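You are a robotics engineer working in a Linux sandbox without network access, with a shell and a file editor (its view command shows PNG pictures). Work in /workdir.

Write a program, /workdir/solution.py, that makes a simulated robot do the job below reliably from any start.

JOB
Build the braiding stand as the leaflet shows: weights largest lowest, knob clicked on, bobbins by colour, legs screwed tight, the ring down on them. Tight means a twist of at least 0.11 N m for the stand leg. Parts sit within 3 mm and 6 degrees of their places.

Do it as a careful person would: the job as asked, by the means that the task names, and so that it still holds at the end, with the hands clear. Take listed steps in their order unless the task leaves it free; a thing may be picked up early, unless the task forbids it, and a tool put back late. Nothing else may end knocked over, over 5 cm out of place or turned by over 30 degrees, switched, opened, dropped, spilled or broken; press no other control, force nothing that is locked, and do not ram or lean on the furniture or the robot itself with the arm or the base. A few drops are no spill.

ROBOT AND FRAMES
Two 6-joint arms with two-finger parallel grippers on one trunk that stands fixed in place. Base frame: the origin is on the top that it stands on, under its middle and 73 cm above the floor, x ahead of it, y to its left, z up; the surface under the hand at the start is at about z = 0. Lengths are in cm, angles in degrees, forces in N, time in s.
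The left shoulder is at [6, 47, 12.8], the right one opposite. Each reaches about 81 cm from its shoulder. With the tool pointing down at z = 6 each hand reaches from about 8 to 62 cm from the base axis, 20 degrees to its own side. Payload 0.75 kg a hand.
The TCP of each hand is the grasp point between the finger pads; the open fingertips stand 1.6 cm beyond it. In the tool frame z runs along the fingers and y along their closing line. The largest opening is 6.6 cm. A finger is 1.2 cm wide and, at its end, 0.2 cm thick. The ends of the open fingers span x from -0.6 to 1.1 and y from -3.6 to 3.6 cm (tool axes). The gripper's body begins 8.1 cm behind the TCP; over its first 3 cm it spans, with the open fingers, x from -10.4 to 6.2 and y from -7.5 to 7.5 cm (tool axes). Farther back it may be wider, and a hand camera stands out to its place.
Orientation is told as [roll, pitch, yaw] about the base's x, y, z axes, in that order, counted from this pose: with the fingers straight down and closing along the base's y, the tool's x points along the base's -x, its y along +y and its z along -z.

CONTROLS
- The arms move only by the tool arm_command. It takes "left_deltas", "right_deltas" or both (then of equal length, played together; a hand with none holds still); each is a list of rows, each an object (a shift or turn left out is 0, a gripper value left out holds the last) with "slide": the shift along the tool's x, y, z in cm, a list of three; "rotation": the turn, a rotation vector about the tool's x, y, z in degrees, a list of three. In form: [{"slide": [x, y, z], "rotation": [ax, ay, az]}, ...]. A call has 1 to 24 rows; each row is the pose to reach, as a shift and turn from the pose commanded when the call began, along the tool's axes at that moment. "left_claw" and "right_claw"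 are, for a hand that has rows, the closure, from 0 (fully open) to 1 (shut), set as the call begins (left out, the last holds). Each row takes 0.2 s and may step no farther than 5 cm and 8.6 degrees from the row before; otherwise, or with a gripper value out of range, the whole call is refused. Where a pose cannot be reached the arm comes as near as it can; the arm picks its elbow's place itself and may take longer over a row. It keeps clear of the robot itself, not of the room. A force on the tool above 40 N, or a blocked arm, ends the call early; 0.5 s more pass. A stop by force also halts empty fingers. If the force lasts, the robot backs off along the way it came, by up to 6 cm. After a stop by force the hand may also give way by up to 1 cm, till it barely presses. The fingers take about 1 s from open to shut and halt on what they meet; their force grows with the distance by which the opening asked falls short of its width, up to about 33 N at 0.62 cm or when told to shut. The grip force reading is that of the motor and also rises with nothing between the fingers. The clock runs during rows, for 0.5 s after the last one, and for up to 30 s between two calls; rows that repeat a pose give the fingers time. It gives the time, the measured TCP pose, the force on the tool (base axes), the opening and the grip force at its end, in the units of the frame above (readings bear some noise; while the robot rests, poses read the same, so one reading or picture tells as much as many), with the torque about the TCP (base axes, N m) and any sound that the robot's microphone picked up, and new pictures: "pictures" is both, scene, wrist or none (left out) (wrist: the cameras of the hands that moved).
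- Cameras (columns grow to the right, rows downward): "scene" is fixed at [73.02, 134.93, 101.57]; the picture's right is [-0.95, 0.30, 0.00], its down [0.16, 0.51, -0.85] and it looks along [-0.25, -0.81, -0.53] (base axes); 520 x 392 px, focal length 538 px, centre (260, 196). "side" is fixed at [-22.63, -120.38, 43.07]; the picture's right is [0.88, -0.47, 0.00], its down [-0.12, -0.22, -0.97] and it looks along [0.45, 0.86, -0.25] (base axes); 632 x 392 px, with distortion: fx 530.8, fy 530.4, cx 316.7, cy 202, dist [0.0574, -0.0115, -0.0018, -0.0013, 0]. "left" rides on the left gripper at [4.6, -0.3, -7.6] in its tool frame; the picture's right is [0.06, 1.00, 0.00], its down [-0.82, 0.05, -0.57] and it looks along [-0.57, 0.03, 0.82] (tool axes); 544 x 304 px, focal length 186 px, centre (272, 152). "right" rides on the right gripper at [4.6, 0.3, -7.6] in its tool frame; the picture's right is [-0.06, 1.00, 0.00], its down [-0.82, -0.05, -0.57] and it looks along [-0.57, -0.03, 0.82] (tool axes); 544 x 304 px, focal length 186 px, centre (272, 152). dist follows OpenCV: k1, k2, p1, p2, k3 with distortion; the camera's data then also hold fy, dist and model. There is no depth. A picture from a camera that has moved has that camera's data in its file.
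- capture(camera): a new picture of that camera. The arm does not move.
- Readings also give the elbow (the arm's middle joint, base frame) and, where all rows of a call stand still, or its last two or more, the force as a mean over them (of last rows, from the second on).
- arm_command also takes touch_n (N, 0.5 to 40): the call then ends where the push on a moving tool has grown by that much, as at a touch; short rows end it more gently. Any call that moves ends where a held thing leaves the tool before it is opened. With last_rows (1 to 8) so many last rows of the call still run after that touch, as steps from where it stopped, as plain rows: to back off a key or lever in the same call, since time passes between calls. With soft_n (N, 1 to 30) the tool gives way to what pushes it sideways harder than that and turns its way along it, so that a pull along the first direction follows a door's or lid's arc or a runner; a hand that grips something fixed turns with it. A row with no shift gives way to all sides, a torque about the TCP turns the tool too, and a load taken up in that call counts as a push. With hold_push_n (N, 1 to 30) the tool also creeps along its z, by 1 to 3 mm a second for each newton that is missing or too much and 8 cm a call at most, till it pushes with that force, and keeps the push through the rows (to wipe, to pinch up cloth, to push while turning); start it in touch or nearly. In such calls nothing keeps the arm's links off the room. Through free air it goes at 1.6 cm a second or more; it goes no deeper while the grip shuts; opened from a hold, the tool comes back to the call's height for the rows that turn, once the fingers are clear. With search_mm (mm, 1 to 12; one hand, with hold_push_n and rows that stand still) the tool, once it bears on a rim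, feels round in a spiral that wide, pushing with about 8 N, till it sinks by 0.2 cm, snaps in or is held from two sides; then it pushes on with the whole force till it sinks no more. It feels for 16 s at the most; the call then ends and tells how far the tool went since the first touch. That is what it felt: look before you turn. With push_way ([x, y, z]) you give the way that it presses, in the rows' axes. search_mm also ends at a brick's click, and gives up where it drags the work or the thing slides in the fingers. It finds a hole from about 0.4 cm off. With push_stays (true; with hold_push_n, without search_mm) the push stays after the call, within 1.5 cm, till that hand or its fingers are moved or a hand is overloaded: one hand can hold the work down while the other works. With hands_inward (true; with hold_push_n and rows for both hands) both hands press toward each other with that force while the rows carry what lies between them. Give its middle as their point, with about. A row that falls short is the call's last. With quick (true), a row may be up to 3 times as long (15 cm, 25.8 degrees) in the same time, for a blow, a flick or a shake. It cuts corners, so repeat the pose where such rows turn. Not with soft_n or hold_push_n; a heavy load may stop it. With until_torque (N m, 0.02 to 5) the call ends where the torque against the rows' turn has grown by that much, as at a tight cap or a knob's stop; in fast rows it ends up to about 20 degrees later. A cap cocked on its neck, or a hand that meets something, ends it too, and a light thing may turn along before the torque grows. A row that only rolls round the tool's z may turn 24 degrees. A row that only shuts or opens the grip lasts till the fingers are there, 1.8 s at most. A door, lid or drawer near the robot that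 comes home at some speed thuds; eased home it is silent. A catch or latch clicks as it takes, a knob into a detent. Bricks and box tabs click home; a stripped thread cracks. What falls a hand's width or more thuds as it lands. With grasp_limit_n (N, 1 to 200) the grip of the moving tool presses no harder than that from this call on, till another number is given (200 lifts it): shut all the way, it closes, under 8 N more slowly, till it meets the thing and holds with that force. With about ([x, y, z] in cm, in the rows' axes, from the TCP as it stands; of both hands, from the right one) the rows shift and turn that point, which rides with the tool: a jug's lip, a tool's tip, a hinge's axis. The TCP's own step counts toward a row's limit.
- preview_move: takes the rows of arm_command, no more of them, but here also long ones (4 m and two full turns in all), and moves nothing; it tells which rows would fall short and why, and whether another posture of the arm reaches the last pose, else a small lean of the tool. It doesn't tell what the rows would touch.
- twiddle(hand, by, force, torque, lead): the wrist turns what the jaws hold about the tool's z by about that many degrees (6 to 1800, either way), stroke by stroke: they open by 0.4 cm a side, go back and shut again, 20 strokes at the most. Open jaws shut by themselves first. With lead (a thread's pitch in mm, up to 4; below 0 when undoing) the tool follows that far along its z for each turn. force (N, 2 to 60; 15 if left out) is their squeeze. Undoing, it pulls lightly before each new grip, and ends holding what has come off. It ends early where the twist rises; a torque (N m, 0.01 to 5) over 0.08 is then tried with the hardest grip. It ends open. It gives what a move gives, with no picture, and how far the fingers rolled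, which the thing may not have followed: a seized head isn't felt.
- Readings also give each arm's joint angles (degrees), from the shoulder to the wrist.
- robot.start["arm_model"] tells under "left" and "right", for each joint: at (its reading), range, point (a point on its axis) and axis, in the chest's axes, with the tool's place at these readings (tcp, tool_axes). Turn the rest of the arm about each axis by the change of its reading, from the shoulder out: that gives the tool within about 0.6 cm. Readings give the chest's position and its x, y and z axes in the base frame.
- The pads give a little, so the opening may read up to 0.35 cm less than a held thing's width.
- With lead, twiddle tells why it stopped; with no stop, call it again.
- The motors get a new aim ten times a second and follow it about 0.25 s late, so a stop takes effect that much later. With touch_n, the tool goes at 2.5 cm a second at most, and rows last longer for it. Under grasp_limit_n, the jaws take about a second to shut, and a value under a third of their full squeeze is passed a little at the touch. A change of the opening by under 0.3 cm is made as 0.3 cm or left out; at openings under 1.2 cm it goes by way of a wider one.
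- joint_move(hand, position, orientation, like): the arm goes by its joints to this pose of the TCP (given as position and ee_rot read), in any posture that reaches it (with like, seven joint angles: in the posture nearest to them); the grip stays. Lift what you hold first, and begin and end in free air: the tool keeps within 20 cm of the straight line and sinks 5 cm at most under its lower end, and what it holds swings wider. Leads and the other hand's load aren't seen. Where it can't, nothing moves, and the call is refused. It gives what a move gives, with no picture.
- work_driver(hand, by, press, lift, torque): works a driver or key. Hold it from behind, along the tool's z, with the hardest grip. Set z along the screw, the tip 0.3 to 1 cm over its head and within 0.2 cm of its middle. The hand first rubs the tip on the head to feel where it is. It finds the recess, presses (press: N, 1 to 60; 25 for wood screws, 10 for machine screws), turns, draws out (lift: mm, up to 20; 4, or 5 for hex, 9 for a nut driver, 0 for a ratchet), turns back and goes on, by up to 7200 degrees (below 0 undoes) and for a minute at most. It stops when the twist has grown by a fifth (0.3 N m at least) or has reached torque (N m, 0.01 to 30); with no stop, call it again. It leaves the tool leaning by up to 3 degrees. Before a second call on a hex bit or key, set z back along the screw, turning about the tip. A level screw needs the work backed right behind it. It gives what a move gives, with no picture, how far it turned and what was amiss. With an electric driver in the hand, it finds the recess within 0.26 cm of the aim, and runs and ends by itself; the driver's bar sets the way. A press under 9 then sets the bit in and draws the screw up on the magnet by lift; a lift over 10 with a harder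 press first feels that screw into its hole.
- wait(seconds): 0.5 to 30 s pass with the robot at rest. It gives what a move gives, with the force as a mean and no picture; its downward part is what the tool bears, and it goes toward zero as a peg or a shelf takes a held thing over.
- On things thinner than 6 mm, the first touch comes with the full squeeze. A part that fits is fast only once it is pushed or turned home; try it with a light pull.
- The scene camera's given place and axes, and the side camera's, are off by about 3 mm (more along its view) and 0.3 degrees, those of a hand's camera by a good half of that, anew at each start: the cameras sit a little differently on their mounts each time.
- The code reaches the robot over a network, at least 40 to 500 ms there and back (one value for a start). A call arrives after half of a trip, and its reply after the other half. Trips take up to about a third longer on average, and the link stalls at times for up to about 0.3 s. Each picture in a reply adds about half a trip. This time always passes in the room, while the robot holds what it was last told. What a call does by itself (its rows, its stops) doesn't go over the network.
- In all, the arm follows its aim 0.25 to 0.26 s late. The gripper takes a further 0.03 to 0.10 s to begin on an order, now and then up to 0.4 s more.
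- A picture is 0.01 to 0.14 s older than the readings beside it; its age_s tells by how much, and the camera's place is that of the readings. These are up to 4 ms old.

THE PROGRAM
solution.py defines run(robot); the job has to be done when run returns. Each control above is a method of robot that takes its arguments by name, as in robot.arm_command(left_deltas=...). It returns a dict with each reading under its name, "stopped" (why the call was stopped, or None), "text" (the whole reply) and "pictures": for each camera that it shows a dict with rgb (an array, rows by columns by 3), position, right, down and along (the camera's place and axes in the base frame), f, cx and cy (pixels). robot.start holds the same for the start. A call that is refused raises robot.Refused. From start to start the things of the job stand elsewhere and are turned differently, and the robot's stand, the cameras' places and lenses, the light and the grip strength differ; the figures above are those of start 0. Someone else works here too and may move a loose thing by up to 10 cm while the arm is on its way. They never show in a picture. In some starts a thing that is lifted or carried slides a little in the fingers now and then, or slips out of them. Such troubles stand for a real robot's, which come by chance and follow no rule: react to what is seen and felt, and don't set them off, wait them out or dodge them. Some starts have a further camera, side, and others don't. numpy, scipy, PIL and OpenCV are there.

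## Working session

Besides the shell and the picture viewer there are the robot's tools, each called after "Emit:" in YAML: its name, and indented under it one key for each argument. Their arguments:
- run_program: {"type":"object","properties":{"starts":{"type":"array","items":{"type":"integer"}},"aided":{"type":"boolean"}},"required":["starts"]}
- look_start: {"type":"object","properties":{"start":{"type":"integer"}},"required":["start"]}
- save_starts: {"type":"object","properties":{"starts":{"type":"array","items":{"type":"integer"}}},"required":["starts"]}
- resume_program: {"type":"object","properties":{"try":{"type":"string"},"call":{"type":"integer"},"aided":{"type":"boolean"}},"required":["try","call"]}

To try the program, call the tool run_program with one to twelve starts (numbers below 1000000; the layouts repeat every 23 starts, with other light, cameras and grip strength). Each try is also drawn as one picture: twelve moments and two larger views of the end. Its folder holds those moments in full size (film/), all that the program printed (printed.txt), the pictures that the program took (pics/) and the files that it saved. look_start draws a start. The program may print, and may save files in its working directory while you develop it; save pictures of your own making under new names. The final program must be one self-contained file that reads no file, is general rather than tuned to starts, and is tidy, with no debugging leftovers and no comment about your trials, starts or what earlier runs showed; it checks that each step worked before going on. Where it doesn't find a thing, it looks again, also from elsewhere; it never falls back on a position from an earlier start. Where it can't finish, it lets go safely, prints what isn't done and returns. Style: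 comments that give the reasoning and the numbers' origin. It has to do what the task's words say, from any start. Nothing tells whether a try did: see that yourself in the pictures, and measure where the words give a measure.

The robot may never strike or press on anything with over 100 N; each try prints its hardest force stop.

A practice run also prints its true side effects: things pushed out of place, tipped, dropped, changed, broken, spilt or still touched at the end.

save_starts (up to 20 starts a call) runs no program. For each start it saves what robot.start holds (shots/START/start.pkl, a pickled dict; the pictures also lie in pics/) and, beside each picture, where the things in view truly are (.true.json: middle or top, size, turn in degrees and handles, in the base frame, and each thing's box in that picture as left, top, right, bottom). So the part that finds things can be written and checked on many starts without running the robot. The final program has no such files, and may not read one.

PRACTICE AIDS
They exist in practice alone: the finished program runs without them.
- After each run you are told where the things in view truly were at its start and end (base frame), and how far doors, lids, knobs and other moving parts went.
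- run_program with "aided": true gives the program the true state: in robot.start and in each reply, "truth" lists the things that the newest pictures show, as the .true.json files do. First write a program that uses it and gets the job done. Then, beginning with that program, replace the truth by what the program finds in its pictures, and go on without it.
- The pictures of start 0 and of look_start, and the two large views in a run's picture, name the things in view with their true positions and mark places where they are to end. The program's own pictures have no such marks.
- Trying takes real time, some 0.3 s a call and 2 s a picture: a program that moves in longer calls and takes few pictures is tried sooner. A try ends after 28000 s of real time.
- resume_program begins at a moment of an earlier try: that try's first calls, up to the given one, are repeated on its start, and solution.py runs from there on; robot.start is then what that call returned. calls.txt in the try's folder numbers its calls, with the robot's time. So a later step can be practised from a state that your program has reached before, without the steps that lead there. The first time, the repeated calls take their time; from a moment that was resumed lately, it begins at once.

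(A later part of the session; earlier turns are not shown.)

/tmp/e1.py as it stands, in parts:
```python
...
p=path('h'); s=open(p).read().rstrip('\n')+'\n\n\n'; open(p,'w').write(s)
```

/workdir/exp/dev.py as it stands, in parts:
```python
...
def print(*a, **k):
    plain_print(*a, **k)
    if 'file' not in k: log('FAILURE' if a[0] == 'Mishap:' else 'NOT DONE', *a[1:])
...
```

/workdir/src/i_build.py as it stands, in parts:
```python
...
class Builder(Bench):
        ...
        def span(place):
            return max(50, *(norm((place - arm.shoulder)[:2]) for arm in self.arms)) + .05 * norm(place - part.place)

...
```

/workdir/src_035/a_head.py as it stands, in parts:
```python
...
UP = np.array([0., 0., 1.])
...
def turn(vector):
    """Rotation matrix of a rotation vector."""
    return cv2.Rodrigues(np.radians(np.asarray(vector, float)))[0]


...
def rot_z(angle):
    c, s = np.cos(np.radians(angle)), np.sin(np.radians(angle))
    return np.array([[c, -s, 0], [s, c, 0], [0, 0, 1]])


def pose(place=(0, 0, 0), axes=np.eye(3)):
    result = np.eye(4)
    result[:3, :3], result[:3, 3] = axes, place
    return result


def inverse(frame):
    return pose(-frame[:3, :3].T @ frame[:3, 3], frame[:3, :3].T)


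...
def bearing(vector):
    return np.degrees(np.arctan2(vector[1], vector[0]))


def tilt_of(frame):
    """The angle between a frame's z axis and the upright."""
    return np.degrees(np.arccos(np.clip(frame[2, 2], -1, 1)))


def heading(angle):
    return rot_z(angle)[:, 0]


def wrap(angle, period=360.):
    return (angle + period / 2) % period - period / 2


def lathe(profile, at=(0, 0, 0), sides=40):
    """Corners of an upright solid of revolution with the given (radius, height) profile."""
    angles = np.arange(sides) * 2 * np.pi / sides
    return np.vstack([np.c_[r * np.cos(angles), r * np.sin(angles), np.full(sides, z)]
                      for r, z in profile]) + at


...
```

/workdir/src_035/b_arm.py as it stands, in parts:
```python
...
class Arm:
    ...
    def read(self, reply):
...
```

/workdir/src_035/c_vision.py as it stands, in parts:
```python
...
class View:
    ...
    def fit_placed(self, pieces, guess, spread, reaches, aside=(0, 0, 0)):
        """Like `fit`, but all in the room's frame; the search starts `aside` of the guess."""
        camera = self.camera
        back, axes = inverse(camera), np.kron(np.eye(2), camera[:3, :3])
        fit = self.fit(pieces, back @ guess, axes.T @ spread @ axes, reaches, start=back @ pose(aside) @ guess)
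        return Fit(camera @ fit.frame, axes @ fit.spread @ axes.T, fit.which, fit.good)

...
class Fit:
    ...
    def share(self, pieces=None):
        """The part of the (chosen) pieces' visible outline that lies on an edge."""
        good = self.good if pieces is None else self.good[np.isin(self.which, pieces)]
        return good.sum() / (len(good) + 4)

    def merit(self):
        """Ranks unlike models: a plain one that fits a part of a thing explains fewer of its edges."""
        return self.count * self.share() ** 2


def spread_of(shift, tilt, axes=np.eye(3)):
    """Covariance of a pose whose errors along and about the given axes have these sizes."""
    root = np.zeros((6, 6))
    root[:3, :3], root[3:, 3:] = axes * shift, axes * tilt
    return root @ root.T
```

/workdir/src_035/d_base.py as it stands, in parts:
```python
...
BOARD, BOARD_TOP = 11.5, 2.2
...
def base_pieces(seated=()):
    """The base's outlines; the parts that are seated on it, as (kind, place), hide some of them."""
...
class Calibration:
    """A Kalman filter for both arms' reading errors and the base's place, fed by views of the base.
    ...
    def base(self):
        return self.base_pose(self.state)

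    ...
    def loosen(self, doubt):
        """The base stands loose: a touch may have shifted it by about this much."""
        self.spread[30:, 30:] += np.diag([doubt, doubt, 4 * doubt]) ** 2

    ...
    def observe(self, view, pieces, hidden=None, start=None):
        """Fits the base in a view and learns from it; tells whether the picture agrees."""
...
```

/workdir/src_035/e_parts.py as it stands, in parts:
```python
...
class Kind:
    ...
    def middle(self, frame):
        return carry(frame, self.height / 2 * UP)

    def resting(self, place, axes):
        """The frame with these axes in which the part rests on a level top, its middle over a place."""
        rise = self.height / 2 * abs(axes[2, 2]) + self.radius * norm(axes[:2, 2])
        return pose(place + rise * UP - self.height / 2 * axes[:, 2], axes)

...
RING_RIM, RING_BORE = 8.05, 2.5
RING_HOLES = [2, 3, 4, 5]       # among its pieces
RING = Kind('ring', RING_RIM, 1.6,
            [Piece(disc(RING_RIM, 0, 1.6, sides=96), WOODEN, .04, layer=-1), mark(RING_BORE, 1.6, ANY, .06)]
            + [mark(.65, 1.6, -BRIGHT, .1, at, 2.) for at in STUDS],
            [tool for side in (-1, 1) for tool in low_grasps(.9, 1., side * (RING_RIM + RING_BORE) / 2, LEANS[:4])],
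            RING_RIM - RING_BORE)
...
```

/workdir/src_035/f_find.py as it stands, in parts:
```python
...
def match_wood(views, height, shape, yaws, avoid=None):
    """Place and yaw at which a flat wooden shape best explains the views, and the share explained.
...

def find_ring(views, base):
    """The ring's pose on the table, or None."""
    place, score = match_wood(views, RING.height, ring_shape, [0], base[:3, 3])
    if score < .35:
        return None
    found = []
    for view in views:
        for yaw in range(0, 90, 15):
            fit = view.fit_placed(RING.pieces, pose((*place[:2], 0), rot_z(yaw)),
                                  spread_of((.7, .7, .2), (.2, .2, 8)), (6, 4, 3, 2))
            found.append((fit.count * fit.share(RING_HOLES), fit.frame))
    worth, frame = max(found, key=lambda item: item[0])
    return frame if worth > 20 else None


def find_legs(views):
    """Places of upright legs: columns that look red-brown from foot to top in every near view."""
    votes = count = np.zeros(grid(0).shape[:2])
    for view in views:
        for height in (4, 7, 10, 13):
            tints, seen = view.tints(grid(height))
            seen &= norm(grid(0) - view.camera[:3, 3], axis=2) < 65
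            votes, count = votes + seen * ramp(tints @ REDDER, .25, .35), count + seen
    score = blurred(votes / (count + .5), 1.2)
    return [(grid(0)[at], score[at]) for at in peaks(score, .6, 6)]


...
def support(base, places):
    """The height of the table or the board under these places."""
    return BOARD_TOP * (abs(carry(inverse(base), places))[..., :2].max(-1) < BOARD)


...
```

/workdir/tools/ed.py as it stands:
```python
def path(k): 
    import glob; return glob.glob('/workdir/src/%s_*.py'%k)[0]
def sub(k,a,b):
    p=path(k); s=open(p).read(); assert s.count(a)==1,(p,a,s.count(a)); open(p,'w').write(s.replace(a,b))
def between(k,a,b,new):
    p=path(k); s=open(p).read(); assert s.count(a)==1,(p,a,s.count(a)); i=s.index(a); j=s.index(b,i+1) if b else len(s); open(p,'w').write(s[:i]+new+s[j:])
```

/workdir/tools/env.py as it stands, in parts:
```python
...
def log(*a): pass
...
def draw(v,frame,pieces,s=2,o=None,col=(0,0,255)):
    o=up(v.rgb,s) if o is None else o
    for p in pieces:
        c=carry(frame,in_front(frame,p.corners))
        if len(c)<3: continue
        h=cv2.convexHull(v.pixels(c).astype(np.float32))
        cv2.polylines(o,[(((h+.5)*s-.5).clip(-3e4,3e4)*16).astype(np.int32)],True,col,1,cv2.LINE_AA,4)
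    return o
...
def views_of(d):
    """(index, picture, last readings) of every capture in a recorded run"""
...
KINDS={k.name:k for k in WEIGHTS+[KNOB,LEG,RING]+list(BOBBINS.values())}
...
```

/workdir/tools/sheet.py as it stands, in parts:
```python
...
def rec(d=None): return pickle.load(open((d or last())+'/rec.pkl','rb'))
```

View /workdir/view/a.png

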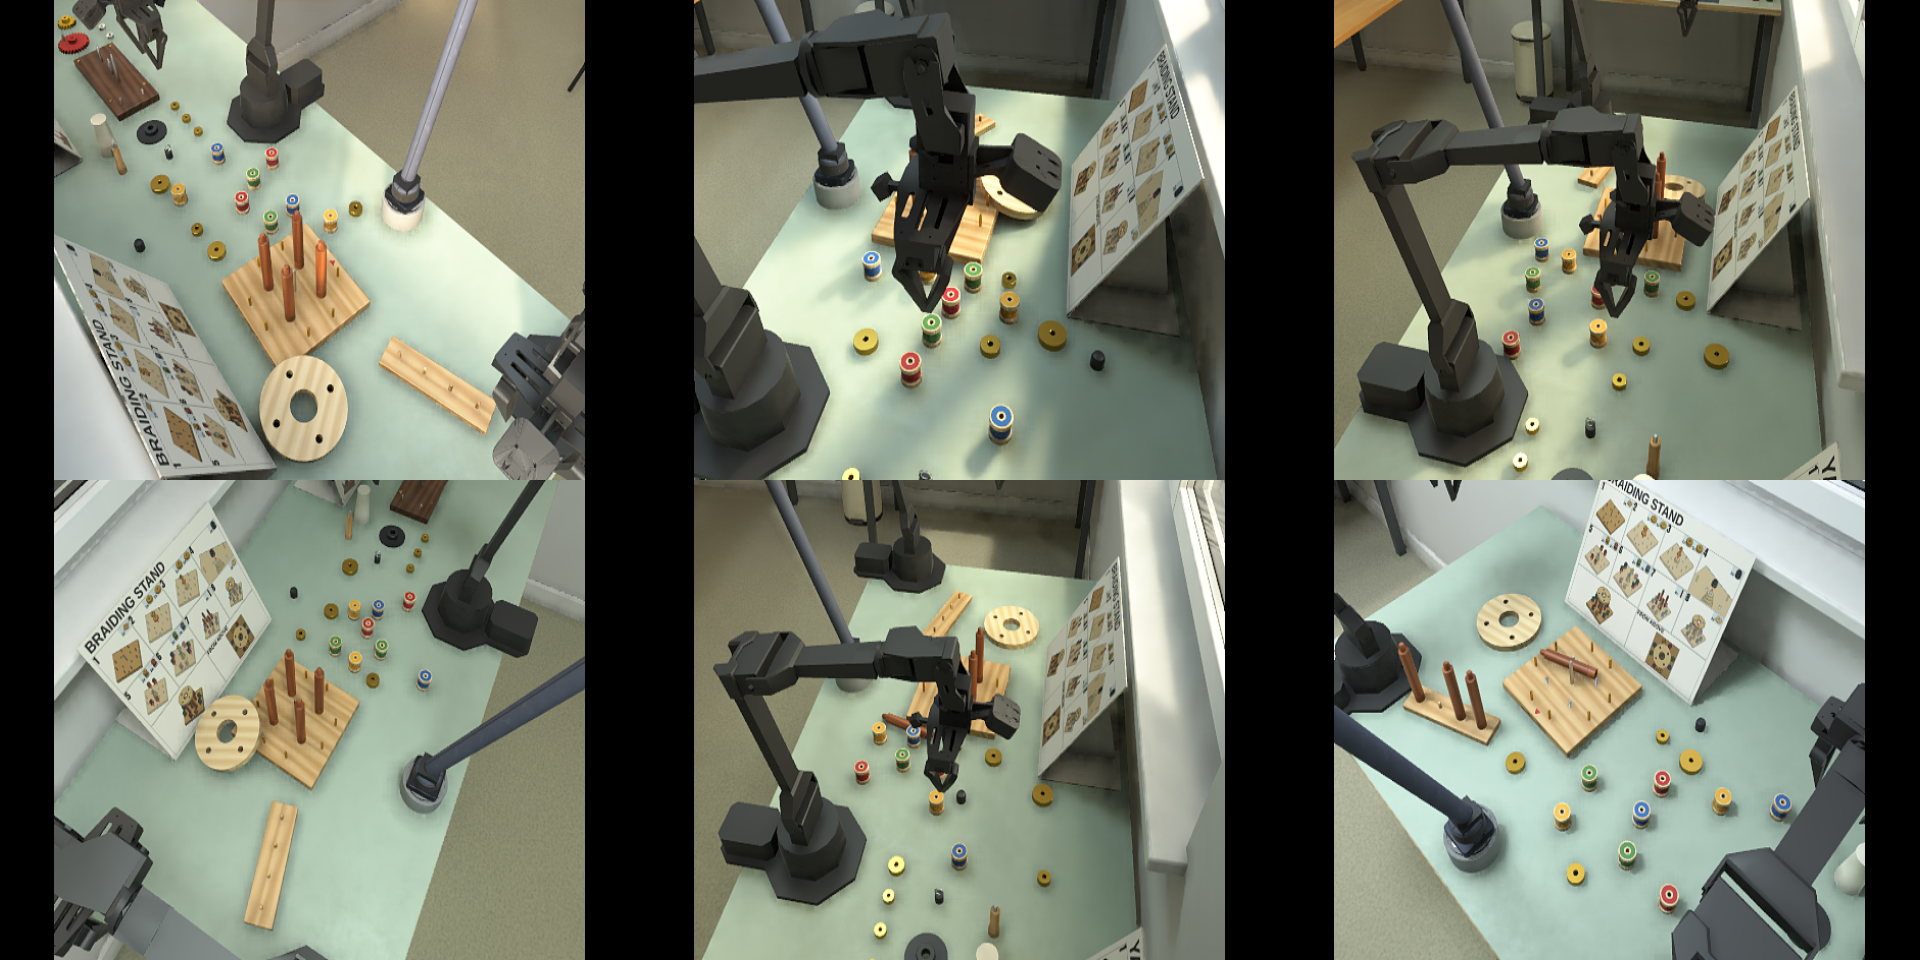

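```bash
cd /workdir && awk '$1>=102 && $1<=136' runs/036_start10/log.txt | cut -c1-130 | grep -v 'poise\|route\|world'; ls runs/036_start10/s01*; python3 - <<'EOF'
import cv2,glob,numpy as np
f=sorted(glob.glob('/workdir/runs/036_start10/s01[0-2]*_[pl]*.jpg'))
ims=[cv2.resize(cv2.imread(x),(816,456)) for x in f][:4]
while len(ims)%2: ims.append(ims[0]*0)
cv2.imwrite('/workdir/view/a.png',np.vstack([np.hstack(ims[i:i+2]) for i in range(0,len(ims),2)]))
EOF
```

```text
 102  move 0.3 relay 0.3 [16.  20.5  0. ] 0
 102   left lean 8 [-70.26 -14.32 130.15   1.79  56.13  -8.78] [-50.77  30.39  65.53   0.54  75.98  -1.01]
 104   close leg 0.53 74 [16.46 20.33  0.18] 0
 108    sink 9.86 F 1
 109    sink 9.32 F -1
 111  grip 2.06 [-0.39  0.   -0.42  0.   -1.98 -0.  ]
 112   stance 0.1 best 0.1
 114   load 0.58 107 [ 0.38 -0.13  0.15  0.57 -0.65 -0.  ] 2.06
 114   base 0.96 242 [-0.04  0.01 -0.06 -0.06  0.01  0.  ]
 114   stance 0.1 best 0.1
 116   load 0.60 107 [-0.02  0.01  0.3  -0.2  -2.11 -0.  ] 2.06
 116   base 0.91 233 [-0.01 -0.02 -0.01  0.01  0.    0.01]
 116   stance 0.2 best 0.2
 120  peck [-0. -0.] [-0.13 -0.05]
 121    sink 2.91 F -0
 122    sink 2.55 F 2
 123    sink 2.01 F -2
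 125   load 0.66 121 [ 0.03  0.03 -0.29 -0.06  0.86 -0.  ] 2.06
 125   base 0.91 250 [-0.02 -0.   -0.    0.03 -0.    0.03]
 125  seat [-0.38 -0.14 -0.3 ] 
 128 TIGHTEN left [ -50.66   37.33   55.42    0.07   87.12 -147.7 ]
 133   base 0.92 283 [ 0.01 -0.02  0.04  0.05  0.05  0.07]
 136 FAILURE the leg is not between the fingers
runs/036_start10/s0102_world.jpg
runs/036_start10/s0104_pre.jpg
runs/036_start10/s0114_load.jpg
runs/036_start10/s0116_load.jpg
runs/036_start10/s0125_load.jpg
```

View /workdir/view/a.png

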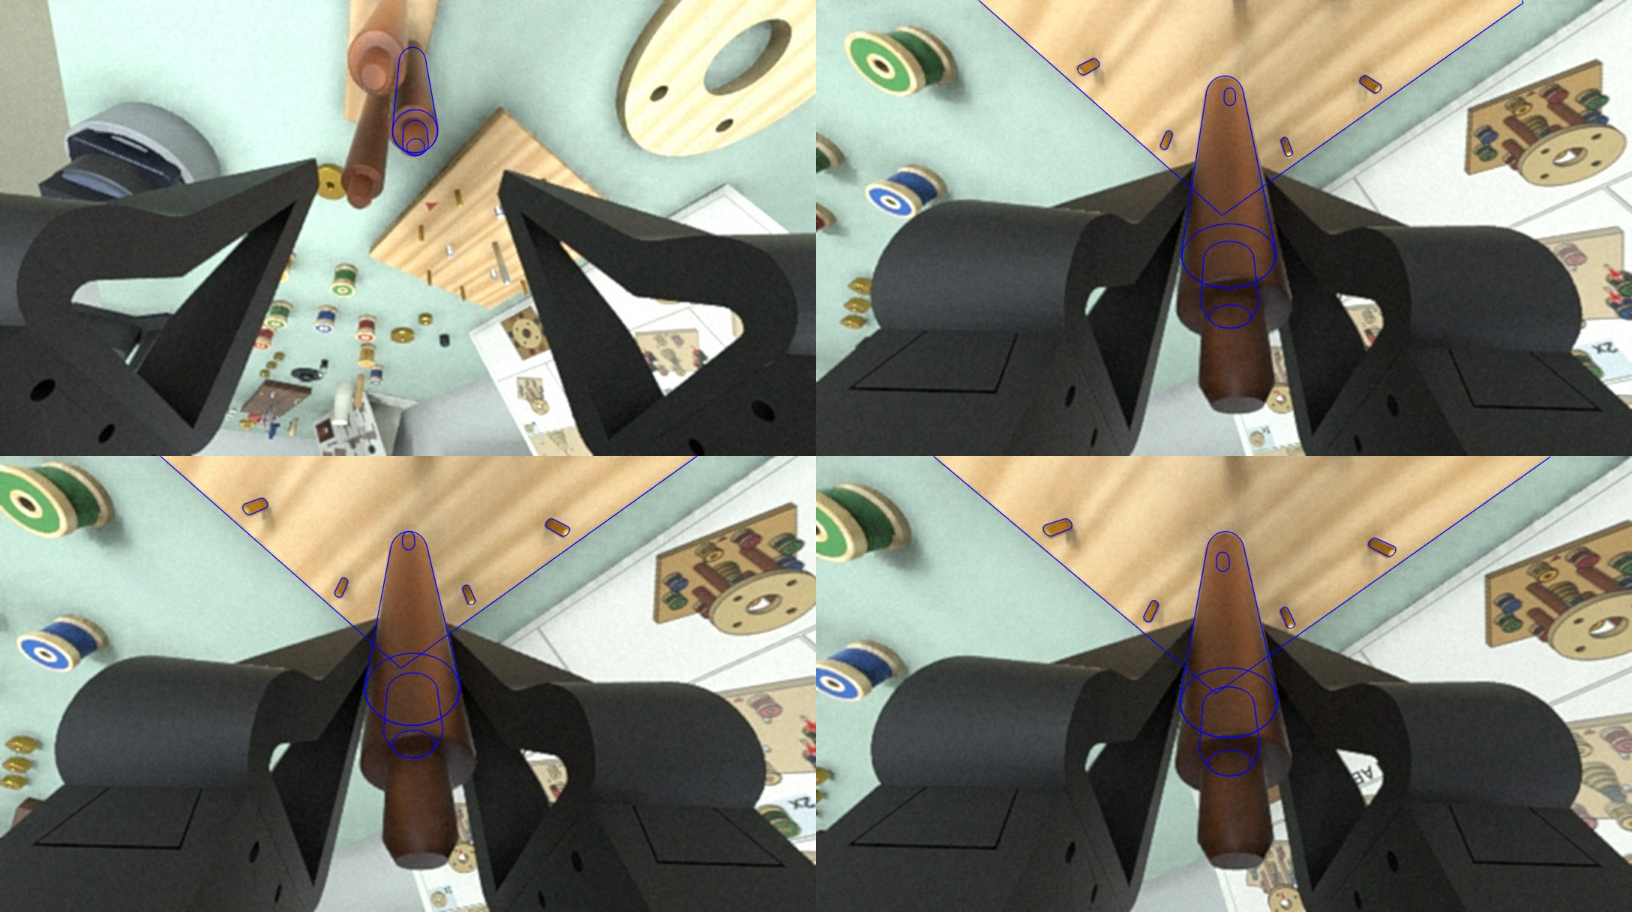

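```bash
cd /workdir && grep world runs/036_start10/log.txt | python3 -c "
import sys,re
for l in sys.stdin:
    print(l[:5], re.findall(r\"\('leg', \[[^]]*\], [0-9.]+\)\", l))"; python3 - <<'EOF'
exec(open('/workdir/tools/env.py').read())
r=rec('runs/036_start10')
for i in (60,67,76,80,95,104):
    for j in range(i,0,-1):
        t=r['calls'][j-1][2].get('truth')
        if t:
            print(j,[(np.round(x['middle'],1).tolist()) for x in t if 'leg' in x['name']] if isinstance(t,list) else str(t)[:300]); break
EOF
```

```text
  64  ["('leg', [13.5, 22.0, 1.4], 0.89)", "('leg', [15.5, 17.0, 1.4], 0.86)", "('leg', [10.0, 32.5, 1.4], 0.84)", "('leg', [11.5, 27.0, 1.4], 0.84)"]
 102  ["('leg', [16.0, 20.5, 0.0], 0.91)", "('leg', [10.0, 32.5, 1.4], 0.84)"]Traceback (most recent call last):
  File "<stdin>", line 7, in <module>
KeyError: 'middle'
```

```bash
cd /workdir && python3 - <<'EOF'
exec(open('/workdir/tools/env.py').read())
r=rec('runs/036_start10')
last=None
for j,(n,kw,rp) in enumerate(r['calls']):
    t=rp.get('truth')
    if t and n=='capture' and j<106:
        s=str([(np.round(x.get('middle_cm',x.get('middle',x.get('top',[0]))),1).tolist()) for x in t if 'leg' in x['name']]) if j>3 else str([x for x in t if 'leg' in x['name']][:1])
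        if s!=last and s!='[]' and (j<12 or j>60): print(j,s[:260])
        last=s
EOF
```

```text
2 [{'name': 'stand leg', 'centre': [9.4, 32.4, 8.7], 'size': [2.2, 2.2, 14.5], 'yaw': -69.0, 'tilt': 0, 'foot_top_z': [1.4, 15.9]}]
4 [[0]]
```

```bash
cd /workdir && python3 - <<'EOF'
exec(open('/workdir/tools/env.py').read())
r=rec('runs/036_start10')
last=None
for j,(n,kw,rp) in enumerate(r['calls']):
    t=rp.get('truth')
    if t and n=='capture' and j<106:
        s=str([(x['centre'],x['tilt']) for x in t if 'leg' in x['name']])
        if s!=last and s!='[]' and (j<12 or j>60): print(j,s[:260])
        last=s
EOF
python3 - <<'EOF'
import cv2,glob,numpy as np
d='/workdir/runs/036_start10/'
f=sorted(glob.glob(d+'pics/*.png'),key=lambda p:int(p.split('/')[-1].split('_')[0]))
f=[x for x in f if 66<int(x.split('/')[-1].split('_')[0])<125]; print([x.split('/')[-1] for x in f])
ims=[cv2.imread(x) for x in f][:9]
while len(ims)%3: ims.append(ims[0]*0)
cv2.imwrite('/workdir/view/a.png',np.vstack([np.hstack(ims[i:i+3]) for i in range(0,len(ims),3)]))
EOF
```

```text
2 [([9.4, 32.4, 8.7], 0)]
['068_right.png', '070_right.png', '072_right.png', '075_right.png', '077_right.png', '079_right.png', '083_left.png', '101_left.png', '103_left.png', '105_left.png', '109_left.png', '111_left.png', '113_left.png', '116_left.png', '118_left.png', '120_left.png', '123_left.png']
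```

View /workdir/view/a.png

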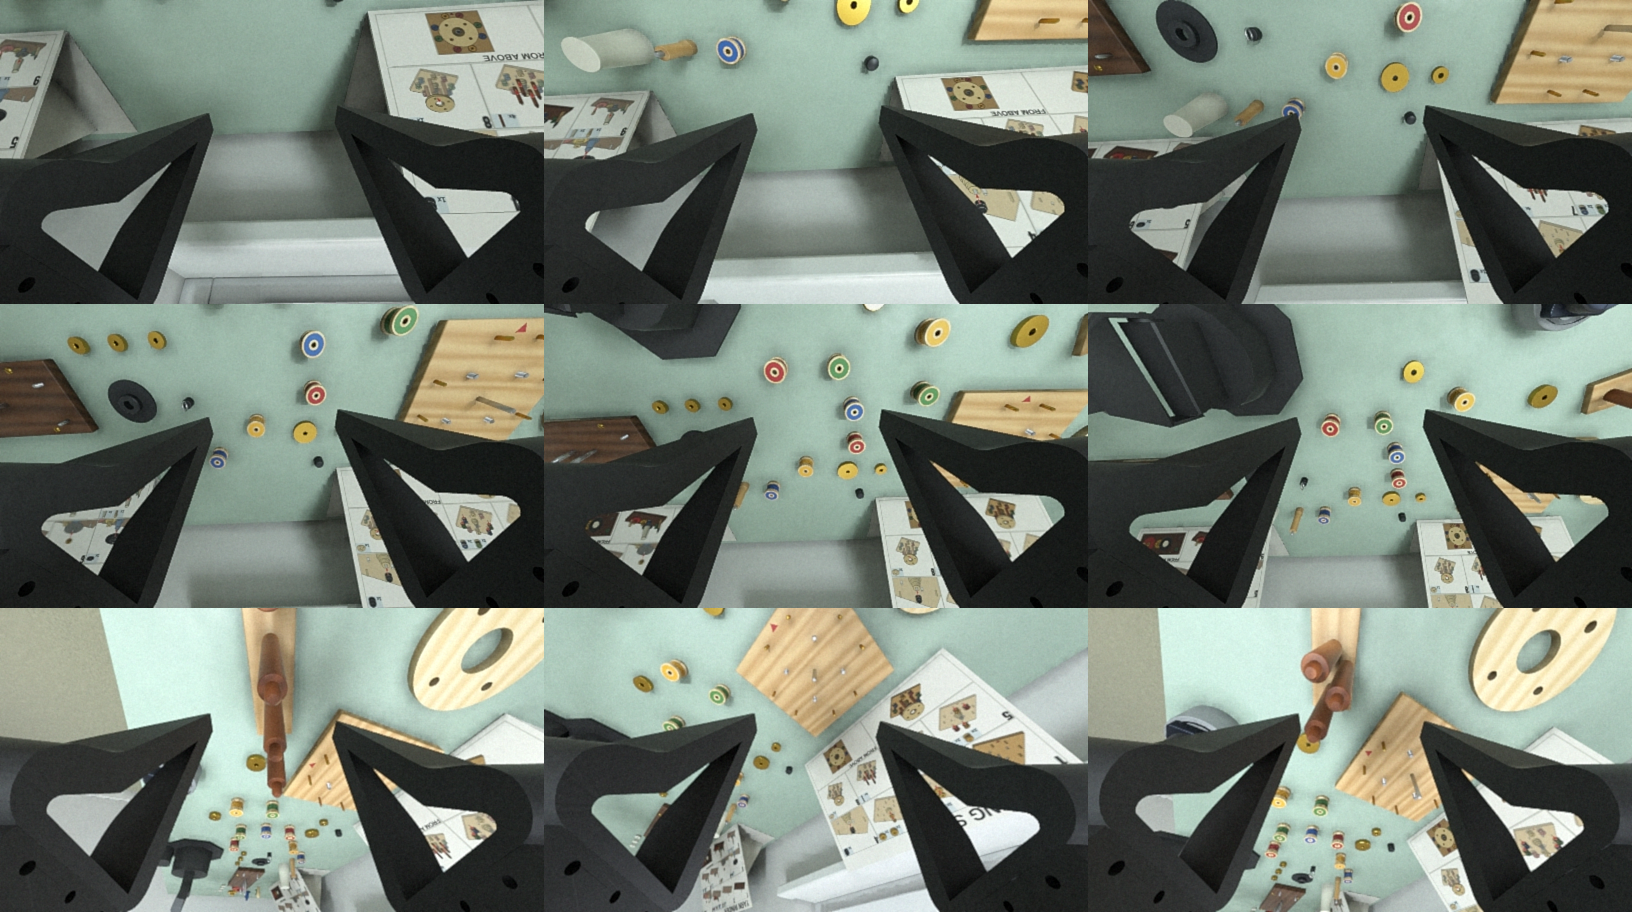

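```bash
cd /workdir && cat > tools/t70.py <<'EOF'
exec(open('/workdir/tools/env.py').read())
def search_views(d):
    """views after the ring's drop, grouped by search; the calibration is the last one recorded before"""
    L=open(d+'/log.txt').read().split('\n'); drop=[int(l.split()[0]) for l in L if 'DROP ring' in l]
    if not drop: return None
    worlds=[int(l.split()[0]) for l in L if ' world ' in l and int(l.split()[0])>drop[0]]
    r,arms,vs=views_of(d); C=Calibration([arms['left'],arms['right']])
    k=max(i for i in r['states'] if i<=drop[0]); C.state[:]=r['states'][k]['state']; C.spread=r['states'][k]['spread'].copy()
    seated=[(KINDS[a],b) for a,b in r['states'][k]['seated']]
    vs=[v for v in vs if v.i>=drop[0]]
    C.loosen(2); v=vs[0]
    place,score=match_wood([v],BOARD_TOP,board_shape,range(0,90,3)); place[2]=C.state[32]+wrap(place[2]-C.state[32],90)
    ok=C.observe(v,base_pieces(seated),start=inverse(v.camera)@pose((*place[:2],0),rot_z(place[2])))
    truth=[x for v in vs if v.i<worlds[0] for x in (r['calls'][v.i][2].get('truth') or []) if 'ring' in x['name']]
    truth+=[x for n,kw,rp in r['calls'][drop[0]+1:worlds[0]] for x in (rp.get('truth') or []) if 'ring' in x['name']]
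    return C,seated,[v for v in vs[1:] if v.i<worlds[0]],truth,ok
if __name__=='__main__':
  ims=[]
  for s in sys.argv[1:]:
    out=search_views('runs/036_start'+s)
    if not out: continue
    C,seated,vs,truth,ok=out
    print(s,ok,len(vs),truth[:1], match_wood(vs[4:],RING.height,ring_shape,[0],C.base[:3,3]))
    ims+= [v.rgb[...,::-1] for v in vs[:3]]
  cv2.imwrite('view/a.png',np.vstack([np.hstack(ims[i:i+3]) for i in range(0,len(ims),3)]))
EOF
python3 tools/t70.py 6 8 9 11; grep -h ' load ' runs/034_*/log.txt | awk '$4>95{print $3}' | sort -n | awk '{a[NR]=$1}END{print NR,a[1],a[int(NR*.01)+1],a[int(NR*.05)],a[int(NR*.5)]}'
```

```text
6 True 10 [{'name': 'top ring', 'centre': [45.0, 16.7, 2.0], 'size': [16.1, 16.1, 1.6], 'yaw': -146.0, 'tilt': 8, 'foot_top_z': [-0.5, 4.4]}] (array([45.5, 17. ,  0. ]), np.float32(0.5670636))
8 True 10 [{'name': 'top ring', 'centre': [39.6, 6.8, 2.5], 'size': [16.1, 16.1, 1.6], 'yaw': -170.0, 'tilt': 12, 'foot_top_z': [-0.4, 5.4]}] (array([40.5,  7.5,  0. ]), np.float32(0.41649163))
9 True 10 [{'name': 'top ring', 'centre': [35.4, 18.2, 2.6], 'size': [16.1, 16.1, 1.6], 'yaw': -85.0, 'tilt': 13, 'foot_top_z': [-0.1, 5.2]}] (array([36.5, 19. ,  0. ]), np.float32(0.4129026))
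11 True 10 [{'name': 'top ring', 'centre': [45.3, 11.3, 2.5], 'size': [16.1, 16.1, 1.6], 'yaw': -156.0, 'tilt': 13, 'foot_top_z': [-0.5, 5.6]}] (array([45., 12.,  0.]), np.float32(0.5228248))
634 0.57 0.61 0.73 0.88
```

View /workdir/view/a.png

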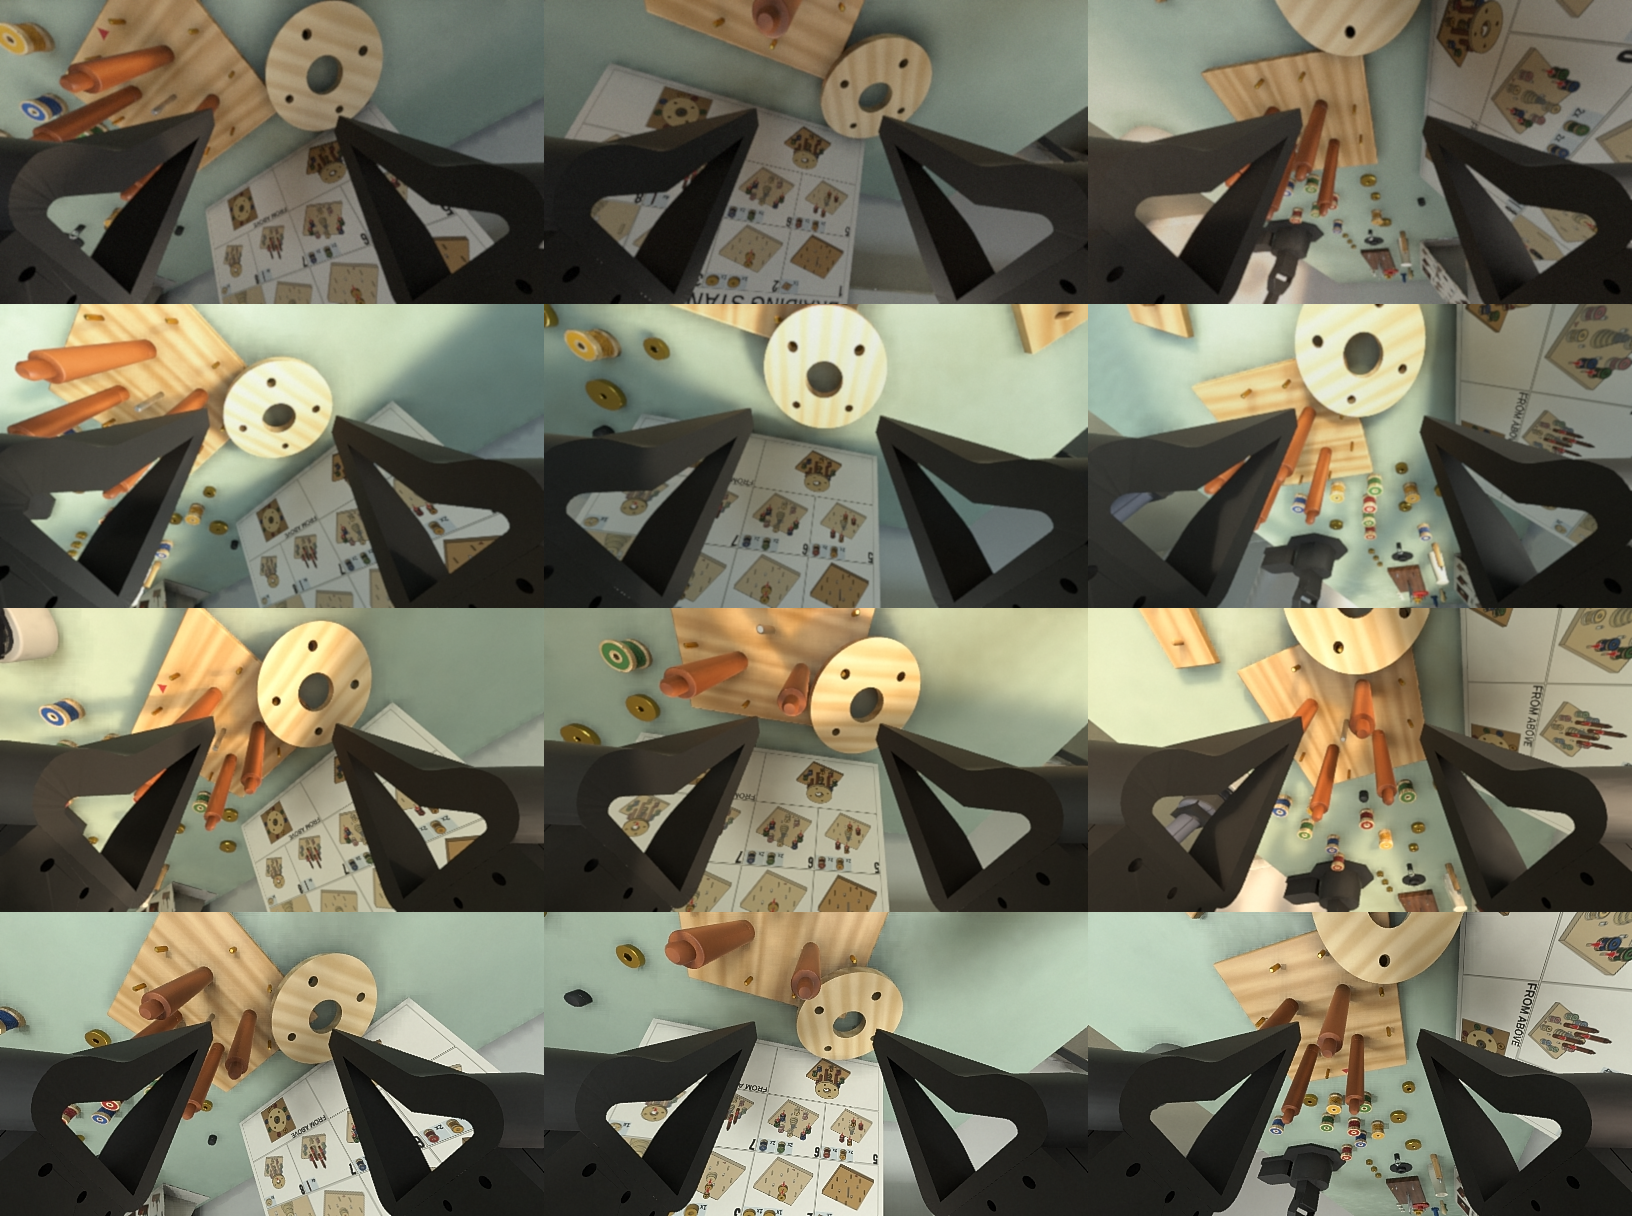

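```bash
cd /workdir && cat > /tmp/e3.py <<'EOF'
exec(open('/workdir/tools/ed.py').read())
between('f', 'def find_ring(views, base):', 'def find_legs(views):', '''def fit_ring(views, frames, shift):
    """The ring's best fit in any view from any of these frames, which are good to about `shift` cm.

    It lies flat on the table, unless it fits clearly better aslant, as after a fall onto the board's rim.
    """
    found = []
    for view, frame in product(views, frames):
        flat = pose(RING.middle(frame) * (1, 1, 0), rot_z(bearing(frame[:, 0])))
        reaches = [*np.arange(view.span(1.5 * shift, frame[:3, 3]), 3, -3), 3, 2, 2]
        for start, rise, tilt, credit in ((flat, .2, .2, 1), (frame, 1, 6, .85)):
            fit = view.fit_placed(RING.pieces, start, spread_of((shift, shift, rise), (tilt, tilt, 8)), reaches)
            found.append((credit * fit.merit() * fit.share(RING_HOLES), fit))
    return max(found, key=lambda item: item[0])[1]


def find_ring(views, base):
    """The ring's pose, or None."""
    place, score = match_wood(views, RING.height, ring_shape, [0], base[:3, 3])
    hinge = np.cross(UP, heading(bearing(place - base[:3, 3])))
    tilts = (0, 12, 24) if support(base, lathe([(RING_RIM, 0)], place)).any() else (0,)
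    frames = [RING.resting(place, turn(tilt * hinge) @ rot_z(yaw)) for tilt in tilts for yaw in range(0, 90, 15)]
    fit = fit_ring(views, frames, .7) if score > .3 else None
    return fit.frame if fit and fit.count * fit.share(RING_HOLES) > 20 else None


''')
EOF
python3 /tmp/e3.py; cat > tools/t71.py <<'EOF'
__name__='x'
exec(open('/workdir/tools/t70.py').read())
ims=[]
for s in sys.argv[1:]:
    out=search_views('runs/036_start'+s)
    if not out: continue
    C,seated,vs,truth,ok=out
    for name,use in (('wide',vs[-6:]),('all',vs)):
        t=time.time(); f=find_ring(use,C.base); t=time.time()-t
        print(s,name,truth[0]['centre'],truth[0]['tilt'],truth[0]['yaw']%90,'|',None if f is None else (RING.middle(f),'%.1f %.1f'%(tilt_of(f),bearing(f[:,0])%90)),'%.1fs'%t)
    if f is not None: ims.append(draw(vs[0],inverse(vs[0].camera)@f,RING.pieces,s=1)[...,::-1])
while len(ims)%3: ims.append(ims[0]*0)
cv2.imwrite('view/a.png',np.vstack([np.hstack(ims[i:i+3]) for i in range(0,len(ims),3)]))
EOF
python3 tools/t71.py 0 2 5 6 8 9 11
```

```text
0 wide [41.9, 22.4, 0.8] 0 8.0 | (array([41.84, 22.21,  0.68]), '0.0 8.0') 0.7s
0 all [41.9, 22.4, 0.8] 0 8.0 | (array([41.79, 22.3 ,  0.82]), '0.1 8.2') 1.2s
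2 wide [39.0, 24.9, 0.8] 0 2.0 | (array([38.91, 24.89,  1.02]), '0.1 1.8') 0.7s
2 all [39.0, 24.9, 0.8] 0 2.0 | (array([38.88, 24.8 ,  0.97]), '0.0 1.7') 1.3s
5 wide [41.5, 28.7, 0.8] 0 39.0 | (array([41.75, 28.83,  0.74]), '0.0 39.4') 0.7s
5 all [41.5, 28.7, 0.8] 0 39.0 | (array([41.76, 28.79,  0.84]), '0.1 39.3') 1.4s
6 wide [45.0, 16.7, 2.0] 8 34.0 | (array([45.37, 16.41,  2.19]), '8.9 33.2') 2.0s
6 all [45.0, 16.7, 2.0] 8 34.0 | (array([45.33, 16.32,  2.07]), '7.7 33.5') 3.5s
8 wide [39.6, 6.8, 2.5] 12 10.0 | (array([39.14,  7.  ,  3.04]), '12.4 9.2') 1.8s
8 all [39.6, 6.8, 2.5] 12 10.0 | (array([39.36,  6.87,  3.04]), '12.7 9.1') 3.8s
9 wide [35.4, 18.2, 2.6] 13 5.0 | (array([35.88, 18.17,  2.06]), '12.9 4.8') 2.1s
9 all [35.4, 18.2, 2.6] 13 5.0 | (array([35.45, 18.25,  2.6 ]), '12.7 4.5') 3.6s
11 wide [45.3, 11.3, 2.5] 13 24.0 | (array([44.75, 11.37,  2.68]), '13.4 23.5') 1.7s
11 all [45.3, 11.3, 2.5] 13 24.0 | (array([44.76, 11.46,  2.56]), '12.1 24.0') 3.7s
```

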